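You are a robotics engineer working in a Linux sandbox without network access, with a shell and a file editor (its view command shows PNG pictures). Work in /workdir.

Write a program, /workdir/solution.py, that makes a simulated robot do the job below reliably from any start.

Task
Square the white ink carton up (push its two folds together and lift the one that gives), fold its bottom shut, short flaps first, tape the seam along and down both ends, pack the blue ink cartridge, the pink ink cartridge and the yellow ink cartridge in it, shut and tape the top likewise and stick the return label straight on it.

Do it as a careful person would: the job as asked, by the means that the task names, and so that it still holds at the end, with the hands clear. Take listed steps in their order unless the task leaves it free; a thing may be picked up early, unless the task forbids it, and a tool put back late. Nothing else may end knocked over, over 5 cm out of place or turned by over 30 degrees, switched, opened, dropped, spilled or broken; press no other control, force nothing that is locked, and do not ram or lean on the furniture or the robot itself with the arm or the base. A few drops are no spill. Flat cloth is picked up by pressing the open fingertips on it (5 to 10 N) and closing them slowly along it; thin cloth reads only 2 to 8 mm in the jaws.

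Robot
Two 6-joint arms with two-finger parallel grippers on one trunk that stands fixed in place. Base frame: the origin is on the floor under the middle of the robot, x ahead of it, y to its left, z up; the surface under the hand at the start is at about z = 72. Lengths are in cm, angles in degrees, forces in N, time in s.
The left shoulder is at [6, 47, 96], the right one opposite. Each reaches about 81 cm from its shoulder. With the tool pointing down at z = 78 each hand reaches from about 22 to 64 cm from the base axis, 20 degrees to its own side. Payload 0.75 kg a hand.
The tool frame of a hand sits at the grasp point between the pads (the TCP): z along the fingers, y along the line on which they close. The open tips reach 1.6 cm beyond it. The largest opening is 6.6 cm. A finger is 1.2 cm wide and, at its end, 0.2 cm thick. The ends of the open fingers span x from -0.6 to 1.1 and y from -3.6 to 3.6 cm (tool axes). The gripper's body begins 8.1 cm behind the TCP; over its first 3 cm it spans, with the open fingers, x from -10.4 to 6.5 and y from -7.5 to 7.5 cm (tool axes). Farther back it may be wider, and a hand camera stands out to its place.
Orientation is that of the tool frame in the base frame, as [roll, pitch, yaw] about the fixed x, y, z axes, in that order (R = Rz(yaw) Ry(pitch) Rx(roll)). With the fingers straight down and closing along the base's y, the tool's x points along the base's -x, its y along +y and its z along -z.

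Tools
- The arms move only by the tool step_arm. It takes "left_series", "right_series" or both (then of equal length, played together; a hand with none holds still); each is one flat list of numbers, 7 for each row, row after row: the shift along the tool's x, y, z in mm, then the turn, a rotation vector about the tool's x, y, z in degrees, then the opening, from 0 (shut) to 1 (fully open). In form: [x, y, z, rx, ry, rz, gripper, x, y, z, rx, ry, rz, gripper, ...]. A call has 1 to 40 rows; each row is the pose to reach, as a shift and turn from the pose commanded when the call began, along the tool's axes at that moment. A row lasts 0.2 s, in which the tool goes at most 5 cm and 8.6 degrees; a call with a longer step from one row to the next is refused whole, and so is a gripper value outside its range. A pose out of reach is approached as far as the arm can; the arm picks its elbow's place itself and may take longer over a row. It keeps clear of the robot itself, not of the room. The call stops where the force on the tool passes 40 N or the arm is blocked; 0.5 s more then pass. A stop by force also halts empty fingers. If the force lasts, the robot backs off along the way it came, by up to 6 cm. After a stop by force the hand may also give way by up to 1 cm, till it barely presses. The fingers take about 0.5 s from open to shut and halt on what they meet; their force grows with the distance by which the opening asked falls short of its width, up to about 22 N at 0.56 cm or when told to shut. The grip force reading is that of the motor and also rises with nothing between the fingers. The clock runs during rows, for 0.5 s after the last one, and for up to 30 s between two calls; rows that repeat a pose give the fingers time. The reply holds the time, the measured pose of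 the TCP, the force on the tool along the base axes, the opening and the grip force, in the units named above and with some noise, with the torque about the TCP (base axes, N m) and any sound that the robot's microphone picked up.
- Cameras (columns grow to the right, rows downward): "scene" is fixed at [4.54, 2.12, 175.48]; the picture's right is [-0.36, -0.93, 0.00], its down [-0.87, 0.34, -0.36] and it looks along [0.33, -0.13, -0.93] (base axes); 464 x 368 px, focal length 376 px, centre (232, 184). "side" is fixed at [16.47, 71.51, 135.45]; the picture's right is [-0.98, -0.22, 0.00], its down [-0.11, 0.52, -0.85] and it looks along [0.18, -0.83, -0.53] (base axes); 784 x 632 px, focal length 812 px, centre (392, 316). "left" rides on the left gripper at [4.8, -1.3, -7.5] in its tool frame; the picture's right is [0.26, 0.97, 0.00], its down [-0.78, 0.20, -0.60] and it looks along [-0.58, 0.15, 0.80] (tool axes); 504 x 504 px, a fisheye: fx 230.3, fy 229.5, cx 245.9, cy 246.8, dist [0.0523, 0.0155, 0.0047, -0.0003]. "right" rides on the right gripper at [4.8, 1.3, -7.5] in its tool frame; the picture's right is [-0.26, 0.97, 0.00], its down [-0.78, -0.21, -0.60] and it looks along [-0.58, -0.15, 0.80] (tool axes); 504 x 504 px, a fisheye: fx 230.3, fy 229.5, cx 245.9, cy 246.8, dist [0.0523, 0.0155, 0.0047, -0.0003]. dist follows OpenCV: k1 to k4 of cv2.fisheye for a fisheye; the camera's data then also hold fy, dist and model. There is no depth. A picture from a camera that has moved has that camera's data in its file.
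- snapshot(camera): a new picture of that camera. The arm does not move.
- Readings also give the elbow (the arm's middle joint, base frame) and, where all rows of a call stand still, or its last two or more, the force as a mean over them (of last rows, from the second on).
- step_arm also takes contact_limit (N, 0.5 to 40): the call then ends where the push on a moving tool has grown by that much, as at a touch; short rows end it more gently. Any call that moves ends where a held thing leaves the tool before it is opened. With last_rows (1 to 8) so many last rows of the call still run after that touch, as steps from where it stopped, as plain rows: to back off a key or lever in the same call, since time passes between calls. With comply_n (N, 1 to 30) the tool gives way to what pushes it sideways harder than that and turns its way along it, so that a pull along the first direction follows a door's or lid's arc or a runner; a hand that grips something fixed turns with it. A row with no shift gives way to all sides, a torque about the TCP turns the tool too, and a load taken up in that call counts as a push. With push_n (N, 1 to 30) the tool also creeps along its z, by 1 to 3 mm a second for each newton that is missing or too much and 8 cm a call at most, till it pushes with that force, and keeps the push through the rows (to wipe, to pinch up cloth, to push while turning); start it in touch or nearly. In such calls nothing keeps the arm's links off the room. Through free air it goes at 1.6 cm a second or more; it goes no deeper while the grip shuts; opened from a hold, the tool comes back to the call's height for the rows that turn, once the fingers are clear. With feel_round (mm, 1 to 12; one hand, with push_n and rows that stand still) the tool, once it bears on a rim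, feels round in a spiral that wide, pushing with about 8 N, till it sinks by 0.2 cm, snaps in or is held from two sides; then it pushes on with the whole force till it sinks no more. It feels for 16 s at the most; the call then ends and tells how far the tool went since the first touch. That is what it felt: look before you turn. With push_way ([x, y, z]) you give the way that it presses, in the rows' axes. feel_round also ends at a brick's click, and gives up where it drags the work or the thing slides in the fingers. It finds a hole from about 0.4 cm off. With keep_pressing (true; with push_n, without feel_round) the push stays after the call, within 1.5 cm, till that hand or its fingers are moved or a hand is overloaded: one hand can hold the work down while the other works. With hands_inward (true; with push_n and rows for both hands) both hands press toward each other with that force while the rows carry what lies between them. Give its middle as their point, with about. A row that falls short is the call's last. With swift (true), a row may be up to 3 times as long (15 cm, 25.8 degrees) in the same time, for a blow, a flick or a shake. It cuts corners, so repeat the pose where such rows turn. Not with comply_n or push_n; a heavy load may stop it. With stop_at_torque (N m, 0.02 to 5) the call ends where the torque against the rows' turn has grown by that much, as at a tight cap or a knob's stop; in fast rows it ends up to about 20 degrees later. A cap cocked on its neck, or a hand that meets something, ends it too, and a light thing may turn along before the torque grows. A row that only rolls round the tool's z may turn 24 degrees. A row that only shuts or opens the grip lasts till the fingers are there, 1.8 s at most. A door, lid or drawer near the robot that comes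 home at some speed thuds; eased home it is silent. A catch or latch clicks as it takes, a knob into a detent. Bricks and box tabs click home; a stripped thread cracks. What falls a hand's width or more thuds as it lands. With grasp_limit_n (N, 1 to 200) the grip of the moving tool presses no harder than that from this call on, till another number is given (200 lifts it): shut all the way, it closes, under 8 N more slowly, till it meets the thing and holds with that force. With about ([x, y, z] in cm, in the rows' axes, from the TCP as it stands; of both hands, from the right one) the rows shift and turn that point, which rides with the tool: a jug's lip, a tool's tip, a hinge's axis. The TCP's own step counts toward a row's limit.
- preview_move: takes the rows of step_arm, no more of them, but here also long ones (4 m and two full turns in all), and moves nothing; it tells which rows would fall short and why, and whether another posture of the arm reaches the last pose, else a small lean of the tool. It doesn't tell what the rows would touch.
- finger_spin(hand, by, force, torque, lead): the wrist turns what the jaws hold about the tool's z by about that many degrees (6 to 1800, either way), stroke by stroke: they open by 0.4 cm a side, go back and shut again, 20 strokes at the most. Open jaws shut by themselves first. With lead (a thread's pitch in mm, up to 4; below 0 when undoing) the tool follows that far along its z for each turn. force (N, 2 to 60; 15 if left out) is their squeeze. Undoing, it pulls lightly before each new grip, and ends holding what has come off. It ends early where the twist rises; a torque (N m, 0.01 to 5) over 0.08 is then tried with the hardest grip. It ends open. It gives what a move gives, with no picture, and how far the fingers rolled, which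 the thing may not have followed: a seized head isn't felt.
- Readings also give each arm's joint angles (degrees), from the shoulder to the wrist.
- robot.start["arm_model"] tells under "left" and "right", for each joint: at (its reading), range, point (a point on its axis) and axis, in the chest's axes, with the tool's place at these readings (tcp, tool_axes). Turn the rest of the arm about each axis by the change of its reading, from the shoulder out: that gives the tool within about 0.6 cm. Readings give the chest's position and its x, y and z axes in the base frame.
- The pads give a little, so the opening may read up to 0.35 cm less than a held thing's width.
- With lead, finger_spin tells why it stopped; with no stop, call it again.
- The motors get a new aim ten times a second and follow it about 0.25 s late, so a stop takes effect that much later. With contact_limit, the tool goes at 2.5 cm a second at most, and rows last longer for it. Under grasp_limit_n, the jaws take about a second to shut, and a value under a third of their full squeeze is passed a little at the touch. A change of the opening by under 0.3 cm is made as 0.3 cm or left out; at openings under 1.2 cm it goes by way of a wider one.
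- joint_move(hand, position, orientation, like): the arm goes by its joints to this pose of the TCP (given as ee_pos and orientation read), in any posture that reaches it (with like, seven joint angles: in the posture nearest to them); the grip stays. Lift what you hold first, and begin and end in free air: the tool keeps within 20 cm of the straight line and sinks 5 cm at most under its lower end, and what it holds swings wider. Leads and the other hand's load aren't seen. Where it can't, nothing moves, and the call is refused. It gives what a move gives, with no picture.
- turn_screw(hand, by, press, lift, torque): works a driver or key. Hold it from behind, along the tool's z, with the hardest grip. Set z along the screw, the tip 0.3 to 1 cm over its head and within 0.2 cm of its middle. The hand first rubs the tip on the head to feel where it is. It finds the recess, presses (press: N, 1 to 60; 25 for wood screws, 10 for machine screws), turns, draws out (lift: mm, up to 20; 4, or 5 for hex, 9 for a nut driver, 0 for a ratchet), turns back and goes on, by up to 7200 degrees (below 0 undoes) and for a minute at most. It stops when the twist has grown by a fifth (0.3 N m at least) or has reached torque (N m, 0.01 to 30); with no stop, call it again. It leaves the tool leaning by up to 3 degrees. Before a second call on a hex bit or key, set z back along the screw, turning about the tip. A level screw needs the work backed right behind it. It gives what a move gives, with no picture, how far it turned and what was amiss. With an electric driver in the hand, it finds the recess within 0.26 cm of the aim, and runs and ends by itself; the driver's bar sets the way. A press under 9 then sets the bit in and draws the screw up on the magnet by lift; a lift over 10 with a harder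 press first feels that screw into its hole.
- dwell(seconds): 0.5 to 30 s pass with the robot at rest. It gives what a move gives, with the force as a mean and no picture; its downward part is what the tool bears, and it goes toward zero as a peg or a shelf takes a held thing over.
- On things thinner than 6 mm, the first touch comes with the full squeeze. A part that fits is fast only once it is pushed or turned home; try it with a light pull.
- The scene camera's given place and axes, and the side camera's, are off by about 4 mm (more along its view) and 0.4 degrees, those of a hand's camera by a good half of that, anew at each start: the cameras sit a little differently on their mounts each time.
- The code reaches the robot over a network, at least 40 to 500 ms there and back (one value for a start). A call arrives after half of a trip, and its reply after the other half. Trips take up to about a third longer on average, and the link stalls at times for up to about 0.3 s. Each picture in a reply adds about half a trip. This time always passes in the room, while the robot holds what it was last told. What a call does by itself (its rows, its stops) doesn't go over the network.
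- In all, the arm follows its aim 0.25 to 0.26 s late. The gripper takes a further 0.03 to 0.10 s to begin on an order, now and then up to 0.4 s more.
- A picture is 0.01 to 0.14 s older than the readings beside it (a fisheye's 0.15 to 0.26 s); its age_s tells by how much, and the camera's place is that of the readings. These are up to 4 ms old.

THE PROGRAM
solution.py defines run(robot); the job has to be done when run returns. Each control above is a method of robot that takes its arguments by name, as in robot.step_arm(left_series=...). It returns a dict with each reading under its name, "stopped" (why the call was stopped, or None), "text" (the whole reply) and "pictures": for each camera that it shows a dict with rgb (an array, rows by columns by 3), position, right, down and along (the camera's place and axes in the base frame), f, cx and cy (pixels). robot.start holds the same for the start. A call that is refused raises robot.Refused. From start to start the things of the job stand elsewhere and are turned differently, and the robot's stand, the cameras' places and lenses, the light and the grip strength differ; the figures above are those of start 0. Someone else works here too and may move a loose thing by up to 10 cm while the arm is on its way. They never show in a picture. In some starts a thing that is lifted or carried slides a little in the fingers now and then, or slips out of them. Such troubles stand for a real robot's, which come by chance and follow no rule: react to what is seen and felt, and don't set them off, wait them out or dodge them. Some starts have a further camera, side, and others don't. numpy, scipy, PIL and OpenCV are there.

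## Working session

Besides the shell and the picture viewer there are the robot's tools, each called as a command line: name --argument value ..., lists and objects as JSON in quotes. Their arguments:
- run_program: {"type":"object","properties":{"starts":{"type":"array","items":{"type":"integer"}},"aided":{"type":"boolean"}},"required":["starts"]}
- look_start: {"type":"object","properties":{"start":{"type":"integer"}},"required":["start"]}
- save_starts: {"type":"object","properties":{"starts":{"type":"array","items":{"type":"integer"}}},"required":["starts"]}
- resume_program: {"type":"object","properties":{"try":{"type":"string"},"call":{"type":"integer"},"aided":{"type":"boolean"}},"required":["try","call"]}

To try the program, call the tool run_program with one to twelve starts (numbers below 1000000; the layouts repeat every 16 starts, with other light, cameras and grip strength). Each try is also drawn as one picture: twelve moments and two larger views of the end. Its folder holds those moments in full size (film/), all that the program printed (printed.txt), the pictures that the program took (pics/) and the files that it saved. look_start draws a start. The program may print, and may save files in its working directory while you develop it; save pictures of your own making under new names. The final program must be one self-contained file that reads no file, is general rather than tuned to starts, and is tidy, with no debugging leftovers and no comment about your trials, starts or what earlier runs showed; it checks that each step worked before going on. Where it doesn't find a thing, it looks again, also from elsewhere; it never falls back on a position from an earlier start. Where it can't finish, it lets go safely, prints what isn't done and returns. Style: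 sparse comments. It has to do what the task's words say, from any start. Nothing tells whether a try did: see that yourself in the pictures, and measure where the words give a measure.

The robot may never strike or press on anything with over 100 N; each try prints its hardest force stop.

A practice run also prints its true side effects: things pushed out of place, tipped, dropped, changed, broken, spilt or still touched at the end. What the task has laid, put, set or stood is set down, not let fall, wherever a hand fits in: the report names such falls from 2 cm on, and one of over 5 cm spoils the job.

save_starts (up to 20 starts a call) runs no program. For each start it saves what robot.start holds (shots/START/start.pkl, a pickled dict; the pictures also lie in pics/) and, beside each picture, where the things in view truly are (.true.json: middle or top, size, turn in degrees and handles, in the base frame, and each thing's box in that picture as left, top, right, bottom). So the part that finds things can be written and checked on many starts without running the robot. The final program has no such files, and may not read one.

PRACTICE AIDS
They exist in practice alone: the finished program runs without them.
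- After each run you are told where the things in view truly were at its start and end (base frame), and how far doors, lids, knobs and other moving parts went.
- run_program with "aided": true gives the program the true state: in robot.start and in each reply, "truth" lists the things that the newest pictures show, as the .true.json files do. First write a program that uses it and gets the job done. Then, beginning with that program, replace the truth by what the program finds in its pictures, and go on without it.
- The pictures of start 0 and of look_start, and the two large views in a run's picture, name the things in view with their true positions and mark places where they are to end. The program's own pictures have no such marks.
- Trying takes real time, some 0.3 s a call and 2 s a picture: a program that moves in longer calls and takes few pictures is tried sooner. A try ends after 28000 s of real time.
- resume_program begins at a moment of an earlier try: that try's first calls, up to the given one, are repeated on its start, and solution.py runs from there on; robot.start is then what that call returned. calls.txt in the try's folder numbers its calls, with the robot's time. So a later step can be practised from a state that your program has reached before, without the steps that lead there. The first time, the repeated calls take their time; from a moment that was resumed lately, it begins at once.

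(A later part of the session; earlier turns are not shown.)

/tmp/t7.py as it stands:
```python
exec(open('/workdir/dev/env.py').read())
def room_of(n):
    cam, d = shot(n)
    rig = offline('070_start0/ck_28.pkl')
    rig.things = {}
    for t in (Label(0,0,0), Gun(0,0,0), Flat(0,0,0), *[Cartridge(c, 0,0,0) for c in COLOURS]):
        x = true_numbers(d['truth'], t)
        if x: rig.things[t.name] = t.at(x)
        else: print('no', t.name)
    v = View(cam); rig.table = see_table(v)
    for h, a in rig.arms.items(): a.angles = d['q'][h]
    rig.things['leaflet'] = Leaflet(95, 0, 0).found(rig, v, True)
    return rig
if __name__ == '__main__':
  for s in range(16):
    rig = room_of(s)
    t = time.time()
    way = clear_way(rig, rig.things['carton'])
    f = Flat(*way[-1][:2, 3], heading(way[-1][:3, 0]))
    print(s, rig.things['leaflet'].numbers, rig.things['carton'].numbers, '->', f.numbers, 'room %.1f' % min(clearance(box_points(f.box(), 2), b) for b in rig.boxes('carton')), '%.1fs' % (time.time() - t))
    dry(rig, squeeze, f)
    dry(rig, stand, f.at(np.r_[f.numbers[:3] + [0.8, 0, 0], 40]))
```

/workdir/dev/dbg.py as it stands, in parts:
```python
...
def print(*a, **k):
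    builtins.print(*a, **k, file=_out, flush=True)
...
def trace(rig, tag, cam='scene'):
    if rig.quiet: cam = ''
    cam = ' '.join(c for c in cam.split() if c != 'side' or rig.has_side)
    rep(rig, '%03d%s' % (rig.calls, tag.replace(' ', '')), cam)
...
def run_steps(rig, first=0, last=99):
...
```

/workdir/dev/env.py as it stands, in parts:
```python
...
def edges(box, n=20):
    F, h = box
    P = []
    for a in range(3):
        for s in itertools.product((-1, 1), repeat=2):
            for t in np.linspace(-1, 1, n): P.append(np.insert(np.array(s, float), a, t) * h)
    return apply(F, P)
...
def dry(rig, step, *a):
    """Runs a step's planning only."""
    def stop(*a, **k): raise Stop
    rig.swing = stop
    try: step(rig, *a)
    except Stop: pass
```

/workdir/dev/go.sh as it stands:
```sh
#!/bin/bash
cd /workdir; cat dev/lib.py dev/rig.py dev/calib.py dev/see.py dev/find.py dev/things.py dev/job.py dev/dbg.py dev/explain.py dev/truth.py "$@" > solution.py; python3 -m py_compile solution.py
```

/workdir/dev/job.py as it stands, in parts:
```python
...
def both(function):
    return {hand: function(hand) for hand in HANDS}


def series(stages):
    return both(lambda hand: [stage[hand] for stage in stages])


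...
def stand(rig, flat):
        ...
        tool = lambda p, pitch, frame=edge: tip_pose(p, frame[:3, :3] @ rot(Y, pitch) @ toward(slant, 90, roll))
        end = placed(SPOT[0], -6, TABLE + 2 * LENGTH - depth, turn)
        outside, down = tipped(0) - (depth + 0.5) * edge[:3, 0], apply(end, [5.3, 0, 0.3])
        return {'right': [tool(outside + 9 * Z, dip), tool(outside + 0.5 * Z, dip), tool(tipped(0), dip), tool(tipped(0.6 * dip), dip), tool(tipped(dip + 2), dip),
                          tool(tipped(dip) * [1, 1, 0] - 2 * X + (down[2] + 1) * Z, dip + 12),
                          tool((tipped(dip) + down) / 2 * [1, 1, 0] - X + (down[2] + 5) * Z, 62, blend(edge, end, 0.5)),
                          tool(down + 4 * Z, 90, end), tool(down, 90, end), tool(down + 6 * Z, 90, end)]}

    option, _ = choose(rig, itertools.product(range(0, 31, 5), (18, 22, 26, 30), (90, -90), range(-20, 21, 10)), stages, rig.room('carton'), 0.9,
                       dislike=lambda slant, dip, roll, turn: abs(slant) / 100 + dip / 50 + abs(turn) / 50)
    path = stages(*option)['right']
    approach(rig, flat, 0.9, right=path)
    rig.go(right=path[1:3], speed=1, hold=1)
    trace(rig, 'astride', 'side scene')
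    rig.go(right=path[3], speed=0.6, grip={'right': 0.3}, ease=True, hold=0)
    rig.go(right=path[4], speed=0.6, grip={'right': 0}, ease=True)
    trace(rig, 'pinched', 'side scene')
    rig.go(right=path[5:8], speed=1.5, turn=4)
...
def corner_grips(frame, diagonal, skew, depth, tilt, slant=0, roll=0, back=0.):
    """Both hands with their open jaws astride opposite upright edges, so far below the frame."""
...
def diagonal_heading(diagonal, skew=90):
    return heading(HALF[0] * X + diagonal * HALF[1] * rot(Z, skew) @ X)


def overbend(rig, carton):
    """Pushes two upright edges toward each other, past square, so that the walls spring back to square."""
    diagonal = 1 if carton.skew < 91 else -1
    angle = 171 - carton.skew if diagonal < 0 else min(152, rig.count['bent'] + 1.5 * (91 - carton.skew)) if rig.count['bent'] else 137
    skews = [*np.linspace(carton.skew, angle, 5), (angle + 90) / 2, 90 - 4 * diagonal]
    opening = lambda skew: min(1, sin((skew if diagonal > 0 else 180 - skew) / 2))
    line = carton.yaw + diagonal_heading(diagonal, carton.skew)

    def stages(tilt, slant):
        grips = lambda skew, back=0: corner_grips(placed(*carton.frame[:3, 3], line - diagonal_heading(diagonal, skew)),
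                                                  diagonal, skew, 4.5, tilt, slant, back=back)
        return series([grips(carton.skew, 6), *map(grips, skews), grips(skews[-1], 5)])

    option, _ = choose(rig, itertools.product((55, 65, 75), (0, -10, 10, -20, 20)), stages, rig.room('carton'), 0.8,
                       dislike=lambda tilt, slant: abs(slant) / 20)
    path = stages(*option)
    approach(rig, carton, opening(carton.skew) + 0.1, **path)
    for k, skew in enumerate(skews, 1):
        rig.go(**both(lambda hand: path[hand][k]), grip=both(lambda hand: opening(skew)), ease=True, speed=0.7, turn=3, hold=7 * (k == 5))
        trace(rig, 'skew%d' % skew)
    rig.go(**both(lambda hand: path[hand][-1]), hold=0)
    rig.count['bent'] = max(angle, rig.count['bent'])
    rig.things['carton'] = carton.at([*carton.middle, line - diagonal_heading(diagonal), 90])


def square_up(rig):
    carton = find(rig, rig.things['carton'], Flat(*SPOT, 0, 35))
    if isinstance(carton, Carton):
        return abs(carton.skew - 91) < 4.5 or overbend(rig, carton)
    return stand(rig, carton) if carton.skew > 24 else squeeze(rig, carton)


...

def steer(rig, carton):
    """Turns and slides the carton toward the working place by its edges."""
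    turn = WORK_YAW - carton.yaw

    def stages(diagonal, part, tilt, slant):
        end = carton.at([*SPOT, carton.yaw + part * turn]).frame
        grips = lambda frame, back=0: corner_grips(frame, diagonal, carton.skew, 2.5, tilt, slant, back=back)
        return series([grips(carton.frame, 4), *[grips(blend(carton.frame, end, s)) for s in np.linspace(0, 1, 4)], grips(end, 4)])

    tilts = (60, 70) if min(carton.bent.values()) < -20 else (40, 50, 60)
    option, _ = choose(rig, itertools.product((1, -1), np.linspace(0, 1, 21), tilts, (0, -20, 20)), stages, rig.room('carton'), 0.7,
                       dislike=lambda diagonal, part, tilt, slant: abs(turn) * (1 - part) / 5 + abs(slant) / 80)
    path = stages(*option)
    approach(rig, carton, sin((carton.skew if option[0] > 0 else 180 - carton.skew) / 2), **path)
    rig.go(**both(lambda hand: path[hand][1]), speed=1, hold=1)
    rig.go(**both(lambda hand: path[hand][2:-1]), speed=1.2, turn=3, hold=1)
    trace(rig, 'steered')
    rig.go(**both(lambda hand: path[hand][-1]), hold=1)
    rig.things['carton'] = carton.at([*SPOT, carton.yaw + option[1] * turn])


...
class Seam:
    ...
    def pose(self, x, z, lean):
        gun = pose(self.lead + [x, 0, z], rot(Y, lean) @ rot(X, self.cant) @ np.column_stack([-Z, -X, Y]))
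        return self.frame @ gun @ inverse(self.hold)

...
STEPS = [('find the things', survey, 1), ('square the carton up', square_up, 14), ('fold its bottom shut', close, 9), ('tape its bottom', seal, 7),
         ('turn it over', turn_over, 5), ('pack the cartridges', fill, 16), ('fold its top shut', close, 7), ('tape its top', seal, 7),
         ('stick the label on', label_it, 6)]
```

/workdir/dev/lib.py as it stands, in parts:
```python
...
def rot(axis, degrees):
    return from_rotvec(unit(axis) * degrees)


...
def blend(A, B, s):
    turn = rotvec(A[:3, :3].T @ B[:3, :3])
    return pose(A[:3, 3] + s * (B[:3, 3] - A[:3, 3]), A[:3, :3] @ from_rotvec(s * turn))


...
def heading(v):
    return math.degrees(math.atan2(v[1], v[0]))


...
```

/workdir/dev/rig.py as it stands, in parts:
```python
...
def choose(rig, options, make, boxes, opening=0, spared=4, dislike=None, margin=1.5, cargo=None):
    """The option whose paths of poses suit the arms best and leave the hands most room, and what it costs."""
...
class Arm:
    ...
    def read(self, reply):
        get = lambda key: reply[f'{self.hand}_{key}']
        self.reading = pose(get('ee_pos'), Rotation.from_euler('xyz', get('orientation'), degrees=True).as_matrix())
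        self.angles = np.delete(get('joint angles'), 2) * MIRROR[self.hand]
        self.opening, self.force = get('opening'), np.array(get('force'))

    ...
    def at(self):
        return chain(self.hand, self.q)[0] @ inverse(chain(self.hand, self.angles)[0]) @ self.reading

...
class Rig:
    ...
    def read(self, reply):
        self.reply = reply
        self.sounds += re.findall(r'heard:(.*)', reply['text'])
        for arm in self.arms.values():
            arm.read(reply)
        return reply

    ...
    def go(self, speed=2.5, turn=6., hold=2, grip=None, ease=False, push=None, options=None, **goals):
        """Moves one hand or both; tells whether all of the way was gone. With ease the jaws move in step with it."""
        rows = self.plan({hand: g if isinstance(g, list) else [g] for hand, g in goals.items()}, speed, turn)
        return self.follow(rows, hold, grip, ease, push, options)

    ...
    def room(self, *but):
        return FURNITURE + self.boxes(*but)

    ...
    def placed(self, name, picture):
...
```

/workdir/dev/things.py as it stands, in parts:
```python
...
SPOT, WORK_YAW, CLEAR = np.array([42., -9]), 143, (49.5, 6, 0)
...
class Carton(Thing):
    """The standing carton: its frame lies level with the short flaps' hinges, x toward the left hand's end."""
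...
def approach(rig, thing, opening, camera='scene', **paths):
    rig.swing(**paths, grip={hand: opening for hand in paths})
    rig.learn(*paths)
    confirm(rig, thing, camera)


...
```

```bash
cd /workdir; python3 - <<'EOF'
p='dev/job.py'; s=open(p).read()
s=s.replace("itertools.product(range(0, 31, 5), (18, 22, 26, 30), (90, -90)","itertools.product(range(0, 36, 5), (18, 22, 26, 30), (90, -90)")
s=s.replace("dislike=lambda slant, dip, roll, turn: abs(slant) / 100 + dip / 50","dislike=lambda slant, dip, roll, turn: (slant / 40)**4 + dip / 50")
a=s.index("    line = carton.yaw + diagonal_heading(diagonal, carton.skew)\n\n    def stages(tilt, slant):"); b=s.index("def square_up(")
s=s[:a]+'''    line = placed(*carton.frame[:3, 3], carton.yaw + diagonal_heading(diagonal, carton.skew))
    end = placed(*SPOT + [-1, 1], line[2, 3], np.clip(heading(line[:3, 0]) % 360, 68, 116))

    def stages(tilt, slant):
        def grips(skew, part, back=0):
            frame = blend(line, end, min(1, part / 4)) @ pose(R=rot(Z, -diagonal_heading(diagonal, skew)))
            return corner_grips(frame, diagonal, skew, 4.5, tilt, slant, back=back)

        return series([grips(carton.skew, 0, 6), *map(grips, skews, range(7)), grips(skews[-1], 7, 5)])

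    option, cost = choose(rig, itertools.product((45, 55, 65, 75), range(-30, 31, 10)), stages, rig.room('carton'), 0.8,
                          dislike=lambda tilt, slant: abs(slant) / 20 + (tilt < 50))
    if cost > 6:
        return steer(rig, carton, 90 - diagonal_heading(diagonal, carton.skew))
    path = stages(*option)
    approach(rig, carton, min(1, opening(carton.skew) + 0.1), **path)
    for k, skew in enumerate(skews, 1):
        rig.go(**both(lambda hand: path[hand][k]), grip=both(lambda hand: opening(skew)), ease=True, speed=0.7, turn=3, hold=7 * (k == 5))
        trace(rig, 'skew%d' % skew, '')
    rig.go(**both(lambda hand: path[hand][-1]), hold=0)
    rig.count['bent'] = max(angle, rig.count['bent'])
    rig.things['carton'] = carton.at([*end[:2, 3], heading(end[:3, 0]) - diagonal_heading(diagonal), 90])


'''+s[b:]
s=s.replace('''def steer(rig, carton):
    """Turns and slides the carton toward the working place by its edges."""
    turn = WORK_YAW - carton.yaw
''','''def steer(rig, carton, yaw=WORK_YAW):
    """Turns and slides the carton toward the working place by its edges."""
    turn = yaw - carton.yaw
''')
open(p,'w').write(s)
EOF
cat > dev/e48.py <<'EOF'
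def run(robot):
    STEPS[1] = (*STEPS[1][:2], 8)
    STEPS[2] = (*STEPS[2][:2], 6)
    STEPS[3] = (*STEPS[3][:2], 1)
    run_steps(Rig(robot), 0, 2)
EOF
cat > /tmp/t8.py <<'EOF'
exec(open('/tmp/t7.py').read().split("if __name__")[0])
rig = room_of(0)
for yaw, skew in ((90,45),(100,45),(110,45),(120,45),(130,45),(81,80),(81,100),(60,45),(40,45)):
    print(yaw, skew); dry(rig, overbend, Carton('down', 42, -6, yaw, skew))
for yaw in (70, 81, 90, 100, 110, 120, 130, 160, 180):
    print(yaw); dry(rig, steer, Carton('down', 41, -8, yaw, 90))
EOF
python3 /tmp/t8.py; bash dev/go.sh dev/e48.py
```

```text
90 45
  choose overbend [65  0] 1.1
100 45
  choose overbend [ 65 -10] 1.5
110 45
  choose overbend [ 65 -20] 2.2
120 45
  choose overbend [ 65 -30] 3.1 | l strain 0.3 | r strain 1.3 q [   4.   35.   49.   61.   68. -137.]..[  15.   62.  104.   76.   95. -115.] spare 3.2
130 45
  choose overbend [ 45 -30] 26.4 | l strain 1.7 q [ -66.   10.  101.  -61.  -31. -101.]..[-39.  29. 133. 116.  -4.  56.] spare 17.5 chest@0 -0.7 | r strain 16.6 q [  10.   27.   11.   44.   56. -120.]..[ 21.  75. 103.  57. 106. -99.] spare -1.5
  choose steer [-1.   0.4 60.  20. ] 8.3 | l strain 1.2 q [-36.  32.  45. -81.  50. 104.]..[-30.  60. 101. -60.  86. 123.] spare 2.7 | r strain 0.4
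81 80
  choose overbend [65  0] 1.3
81 100
  choose overbend [55 30] 2.6 | l strain 0.8 | r strain 0.3
60 45
  choose overbend [55  0] 0.7
40 45
  choose overbend [55 10] 1.6
70
  choose steer [  1.    0.5  40.  -20. ] 10.3 | l strain 1.1 | r strain 1.7 q [  14.   20.   36.   36.   54. -114.]..[  20.   59.  108.   50.  102. -107.] spare 1.4
81
  choose steer [  1.    0.4  40.  -20. ] 10.1 | l strain 1.1 | r strain 1.3 q [  14.   29.   39.   36.   65. -114.]..[  20.   58.   93.   45.  101. -110.] spare 1.7
90
  choose steer [-1.  1. 60. 20.] 2.5 | l strain 1.4 q [-52.  19.  56.  22. -79. -74.]..[-25.  55. 126. 118. -22. -15.] spare 4.6 | r strain 0.9
100
  choose steer [-1.  1. 60. 20.] 1.6
110
  choose steer [-1.  1. 40.  0.] 0.8
120
  choose steer [-1.  1. 40.  0.] 0.6
130
  choose steer [-1.  1. 40.  0.] 0.6
160
  choose steer [ -1.   1.  40. -20.] 0.8
180
  choose steer [ -1.   1.  60. -20.] 1.5
```

```bash
cd /workdir; ls runs | tail -3; tail -8 solution.py
```

```text
072_start9
073_start0
073_start9
    x = true_numbers(truth, thing)
    f = lambda v: ','.join('%.1f' % a if k < 4 else '%.0f' % a for k, a in enumerate(v))
    return '%s %s' % (thing.name[:6], f(thing.numbers)) + (' err ' + f(thing.numbers - x) if x else '')
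def run(robot):
    STEPS[1] = (*STEPS[1][:2], 8)
    STEPS[2] = (*STEPS[2][:2], 6)
    STEPS[3] = (*STEPS[3][:2], 1)
    run_steps(Rig(robot), 0, 2)
```

run_program --starts '[0,9,4]' --aided true

```text
start 0: the program ran to its end; ended at 307 s after 115 calls; force stops 0; side effects: none; picture: runs/074_start0/film.png
truly, at the start (base frame, cm): white ink carton middle [37.8, 0.0, 72.2], turned -90.0 degrees; blue ink cartridge middle [24.3, -34.0, 74.6], turned 3.0 degrees; white ink carton inside top [33.3, 0.0, 79.8], turned -90.0 degrees; pink ink cartridge middle [45.3, -34.6, 74.6], turned -123.0 degrees; yellow ink cartridge middle [35.0, -33.7, 74.6], turned 21.0 degrees; return label middle [45.3, 25.5, 79.5], turned -90.0 degrees; white ink carton left wall middle [37.8, 3.5, 72.8], turned to 2.0 degrees (shut 90.0, open 0.0); white ink carton left bottom flap middle [29.3, 3.5, 72.8], turned to 0.0 degrees (shut 90.0, open 0.0); white ink carton front bottom flap middle [28.9, 0.0, 72.2], turned to 0.0 degrees (shut 90.0, open 0.0); white ink carton left top flap middle [46.3, 3.5, 72.8], turned to 0.0 degrees (shut 90.0, open 0.0); blue tape gun middle [41.2, -47.3, 74.9], turned -2.0 degrees; white ink carton front top flap middle [46.7, 0.0, 72.2], turned to 0.0 degrees (shut 90.0, open 0.0); white ink carton right bottom flap middle [29.3, -18.5, 72.4], turned to -0.0 degrees (shut 90.0, open 0.0); white ink carton back wall middle [37.8, -15.0, 73.1], turned to 178.0 degrees (shut 90.0, open 0.0); white ink carton back bottom flap middle [28.9, -15.0, 73.1], turned to 0.0 degrees (shut 90.0, open 0.0); label feeder middle [47.9, 25.5, 75.7], turned -90.0 degrees
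truly, at the end (base frame, cm): white ink carton middle [41.0, 41.0, 81.0], turned 19.0 degrees; blue ink cartridge middle [24.3, -34.0, 74.6], turned 3.0 degrees; pink ink cartridge middle [45.3, -34.6, 74.6], turned -123.0 degrees; yellow ink cartridge middle [35.0, -33.7, 74.6], turned 21.0 degrees; return label middle [45.3, 25.5, 79.5], turned -90.0 degrees; white ink carton left top flap middle [40.2, 31.3, 81.4], turned to 0.8 degrees (shut 90.0, open 0.0); white ink carton front top flap middle [43.7, 33.1, 84.1], turned to -0.9 degrees (shut 90.0, open 0.0); white ink carton left wall middle [37.6, 38.8, 78.4], turned to 18.5 degrees (shut 90.0, open 0.0); label feeder middle [47.9, 25.5, 75.7], turned -90.0 degrees; white ink carton left bottom flap middle [35.0, 46.4, 75.6], turned to 0.9 degrees (shut 90.0, open 0.0); white ink carton front bottom flap middle [38.3, 48.9, 78.0], turned to -0.7 degrees (shut 90.0, open 0.0); white ink carton back top flap middle [57.7, 36.1, 79.2], turned to 0.8 degrees (shut 90.0, open 0.0); white ink carton right top flap middle [61.0, 38.6, 81.7], turned to -0.8 degrees (shut 90.0, open 0.0); white ink carton back wall middle [55.0, 44.0, 76.2], turned to 161.5 degrees (shut 90.0, open 0.0); white ink carton right wall middle [58.4, 46.1, 78.8], turned to 18.5 degrees (shut 90.0, open 0.0); white ink carton back bottom flap middle [52.3, 51.9, 73.3], turned to 2.4 degrees (shut 90.0, open 0.0)
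truly, parts that move: white ink carton left wall turns from 90 (shut) to 0 (open) degrees: 2 at the start, 2 to 95.9 on the way, 18.5 at the end; white ink carton left bottom flap turns from 90 (shut) to 0 (open) degrees: 0 at the start, -0.2 to 3.3 on the way, 0.9 at the end; white ink carton front bottom flap turns from 90 (shut) to 0 (open) degrees: 0 at the start, -3.1 to 1.1 on the way, -0.7 at the end; white ink carton left top flap turns from 90 (shut) to 0 (open) degrees: 0 at the start, 0 to 1.6 on the way, 0.8 at the end; white ink carton front top flap turns from 90 (shut) to 0 (open) degrees: 0 at the start, -1.9 to 1.4 on the way, -0.9 at the end; white ink carton right bottom flap turns from 90 (shut) to 0 (open) degrees: -0 at the start, -1.1 to -0 on the way, -1.1 at the end; white ink carton back wall turns from 90 (shut) to 0 (open) degrees: 178 at the start, 84.1 to 178 on the way, 161.5 at the end; white ink carton back bottom flap turns from 90 (shut) to 0 (open) degrees: 0 at the start, -1.9 to 2.4 on the way, 2.4 at the end

start 9: the program ran to its end; ended at 322 s after 119 calls; force stops 0; side effects: none; picture: runs/074_start9/film.png
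truly, at the start (base frame, cm): white ink carton middle [46.0, 0.5, 72.2], turned -110.0 degrees; blue ink cartridge middle [36.4, -32.3, 74.6], turned 18.0 degrees; white ink carton inside top [41.8, 2.0, 79.8], turned -110.0 degrees; pink ink cartridge middle [63.5, -29.2, 74.6], turned -27.0 degrees; yellow ink cartridge middle [44.2, -31.6, 74.6], turned 2.0 degrees; return label middle [59.1, 26.6, 79.5], turned -58.0 degrees; white ink carton left bottom flap middle [39.2, 6.7, 72.8], turned to 0.0 degrees (shut 90.0, open 0.0); white ink carton front bottom flap middle [37.7, 3.5, 72.2], turned to 0.0 degrees (shut 90.0, open 0.0); white ink carton left wall middle [47.2, 3.8, 72.8], turned to 2.0 degrees (shut 90.0, open 0.0); white ink carton back wall middle [41.0, -13.6, 73.1], turned to 178.0 degrees (shut 90.0, open 0.0); white ink carton back top flap middle [49.3, -16.6, 73.1], turned to 0.0 degrees (shut 90.0, open 0.0); white ink carton back bottom flap middle [32.6, -10.6, 73.1], turned to 0.0 degrees (shut 90.0, open 0.0); white ink carton left top flap middle [55.2, 1.0, 72.8], turned to 0.0 degrees (shut 90.0, open 0.0); white ink carton front top flap middle [54.4, -2.5, 72.2], turned to 0.0 degrees (shut 90.0, open 0.0); blue tape gun middle [62.7, -45.0, 74.9], turned -3.0 degrees; label feeder middle [61.3, 28.0, 75.7], turned -58.0 degrees
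truly, at the end (base frame, cm): white ink carton middle [39.4, 40.9, 79.2], turned -60.0 degrees; blue ink cartridge middle [36.4, -32.3, 74.6], turned 18.0 degrees; white ink carton inside top [45.6, 39.2, 73.1], turned -60.0 degrees; pink ink cartridge middle [63.5, -29.2, 74.6], turned -27.0 degrees; yellow ink cartridge middle [44.2, -31.6, 74.6], turned 2.0 degrees; return label middle [59.1, 26.6, 79.5], turned -58.0 degrees; white ink carton right top flap middle [40.4, 22.5, 85.9], turned to 0.0 degrees (shut 90.0, open 0.0); white ink carton right wall middle [47.7, 26.8, 85.9], turned to 37.2 degrees (shut 90.0, open 0.0); white ink carton back top flap middle [39.5, 23.3, 78.9], turned to 0.9 degrees (shut 90.0, open 0.0); white ink carton front bottom flap middle [47.1, 45.4, 79.2], turned to 0.1 degrees (shut 90.0, open 0.0); white ink carton back wall middle [47.2, 27.8, 78.9], turned to 142.8 degrees (shut 90.0, open 0.0); white ink carton right bottom flap middle [55.1, 31.1, 85.9], turned to 0.0 degrees (shut 90.0, open 0.0); white ink carton front top flap middle [31.8, 36.4, 79.2], turned to -0.9 degrees (shut 90.0, open 0.0); white ink carton back bottom flap middle [54.8, 32.3, 78.9], turned to 0.9 degrees (shut 90.0, open 0.0); white ink carton left bottom flap middle [46.2, 46.2, 72.3], turned to 1.2 degrees (shut 90.0, open 0.0); white ink carton left wall middle [38.9, 41.9, 72.2], turned to 37.2 degrees (shut 90.0, open 0.0)
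truly, parts that move: white ink carton left bottom flap turns from 90 (shut) to 0 (open) degrees: 0 at the start, 0 to 1.2 on the way, 1.2 at the end; white ink carton front bottom flap turns from 90 (shut) to 0 (open) degrees: 0 at the start, 0 to 0.1 on the way, 0.1 at the end; white ink carton left wall turns from 90 (shut) to 0 (open) degrees: 2 at the start, 2 to 94.8 on the way, 37.2 at the end; white ink carton back wall turns from 90 (shut) to 0 (open) degrees: 178 at the start, 85.2 to 178 on the way, 142.8 at the end; white ink carton back top flap turns from 90 (shut) to 0 (open) degrees: 0 at the start, -0.3 to 0.9 on the way, 0.9 at the end; white ink carton back bottom flap turns from 90 (shut) to 0 (open) degrees: 0 at the start, -2.4 to 0.9 on the way, 0.9 at the end; white ink carton left top flap turns from 90 (shut) to 0 (open) degrees: 0 at the start, 0 to 1.3 on the way, 1.3 at the end; white ink carton front top flap turns from 90 (shut) to 0 (open) degrees: 0 at the start, -1.5 to 1.7 on the way, -0.9 at the end

start 4: the program ran to its end; ended at 411 s after 162 calls; force stops 0; side effects: none; picture: runs/074_start4/film.png
truly, at the start (base frame, cm): white ink carton middle [37.8, 0.0, 72.2], turned -90.0 degrees; blue ink cartridge middle [24.3, -34.0, 74.6], turned 3.0 degrees; white ink carton inside top [33.3, 0.0, 79.8], turned -90.0 degrees; pink ink cartridge middle [31.0, -34.0, 74.6], turned -2.0 degrees; yellow ink cartridge middle [44.3, -30.5, 74.6], turned 88.0 degrees; return label middle [45.3, 25.5, 79.5], turned -90.0 degrees; white ink carton left bottom flap middle [29.3, 3.5, 72.8], turned to 0.0 degrees (shut 90.0, open 0.0); white ink carton front bottom flap middle [28.9, 0.0, 72.2], turned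 to 0.0 degrees (shut 90.0, open 0.0); white ink carton left wall middle [37.8, 3.5, 72.8], turned to 2.0 degrees (shut 90.0, open 0.0); blue tape gun middle [41.2, -47.3, 74.9], turned -2.0 degrees; white ink carton back wall middle [37.8, -15.0, 73.1], turned to 178.0 degrees (shut 90.0, open 0.0); white ink carton back top flap middle [46.7, -15.0, 73.1], turned to 0.0 degrees (shut 90.0, open 0.0); white ink carton back bottom flap middle [28.9, -15.0, 73.1], turned to 0.0 degrees (shut 90.0, open 0.0); white ink carton left top flap middle [46.3, 3.5, 72.8], turned to 0.0 degrees (shut 90.0, open 0.0); white ink carton front top flap middle [46.7, 0.0, 72.2], turned to 0.0 degrees (shut 90.0, open 0.0); label feeder middle [47.9, 25.5, 75.7], turned -90.0 degrees
truly, at the end (base frame, cm): white ink carton middle [46.9, 2.2, 84.6], turned -90.0 degrees; blue ink cartridge middle [24.3, -34.0, 74.6], turned 3.0 degrees; pink ink cartridge middle [31.0, -34.0, 74.6], turned -2.0 degrees; yellow ink cartridge middle [42.7, -34.4, 74.6], turned 43.0 degrees; return label middle [45.3, 25.5, 79.5], turned -90.0 degrees; white ink carton right top flap middle [41.9, -14.5, 93.1], turned to 0.0 degrees (shut 90.0, open 0.0); white ink carton right wall middle [41.8, -14.5, 84.6], turned to 41.9 degrees (shut 90.0, open 0.0); white ink carton left top flap middle [41.6, 7.7, 93.1], turned to 0.7 degrees (shut 90.0, open 0.0); white ink carton left wall middle [41.6, 7.8, 84.6], turned to 41.9 degrees (shut 90.0, open 0.0); white ink carton front top flap middle [46.8, 2.2, 93.5], turned to 1.3 degrees (shut 90.0, open 0.0); white ink carton back top flap middle [36.6, -8.9, 93.5], turned to 0.7 degrees (shut 90.0, open 0.0); white ink carton back wall middle [36.5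, -8.9, 84.6], turned to 138.1 degrees (shut 90.0, open 0.0); white ink carton right bottom flap middle [41.9, -14.5, 76.2], turned to -0.2 degrees (shut 90.0, open 0.0); label feeder middle [47.9, 25.5, 75.7], turned -90.0 degrees; white ink carton left bottom flap middle [41.6, 7.8, 76.2], turned to -0.1 degrees (shut 90.0, open 0.0); white ink carton back bottom flap middle [36.6, -8.9, 75.8], turned to 1.2 degrees (shut 90.0, open 0.0)
truly, parts that move: white ink carton left bottom flap turns from 90 (shut) to 0 (open) degrees: 0 at the start, -0.3 to 0.7 on the way, -0.1 at the end; white ink carton front bottom flap turns from 90 (shut) to 0 (open) degrees: 0 at the start, 0 to 1.4 on the way, 1 at the end; white ink carton left wall turns from 90 (shut) to 0 (open) degrees: 2 at the start, 2 to 95.3 on the way, 41.9 at the end; white ink carton back wall turns from 90 (shut) to 0 (open) degrees: 178 at the start, 84.7 to 178 on the way, 138.1 at the end; white ink carton back top flap turns from 90 (shut) to 0 (open) degrees: 0 at the start, -1.1 to 1.1 on the way, 0.7 at the end; white ink carton back bottom flap turns from 90 (shut) to 0 (open) degrees: 0 at the start, -2.6 to 1.8 on the way, 1.2 at the end; white ink carton left top flap turns from 90 (shut) to 0 (open) degrees: 0 at the start, 0 to 0.9 on the way, 0.7 at the end; white ink carton front top flap turns from 90 (shut) to 0 (open) degrees: 0 at the start, -2.2 to 1.6 on the way, 1.3 at the end
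```

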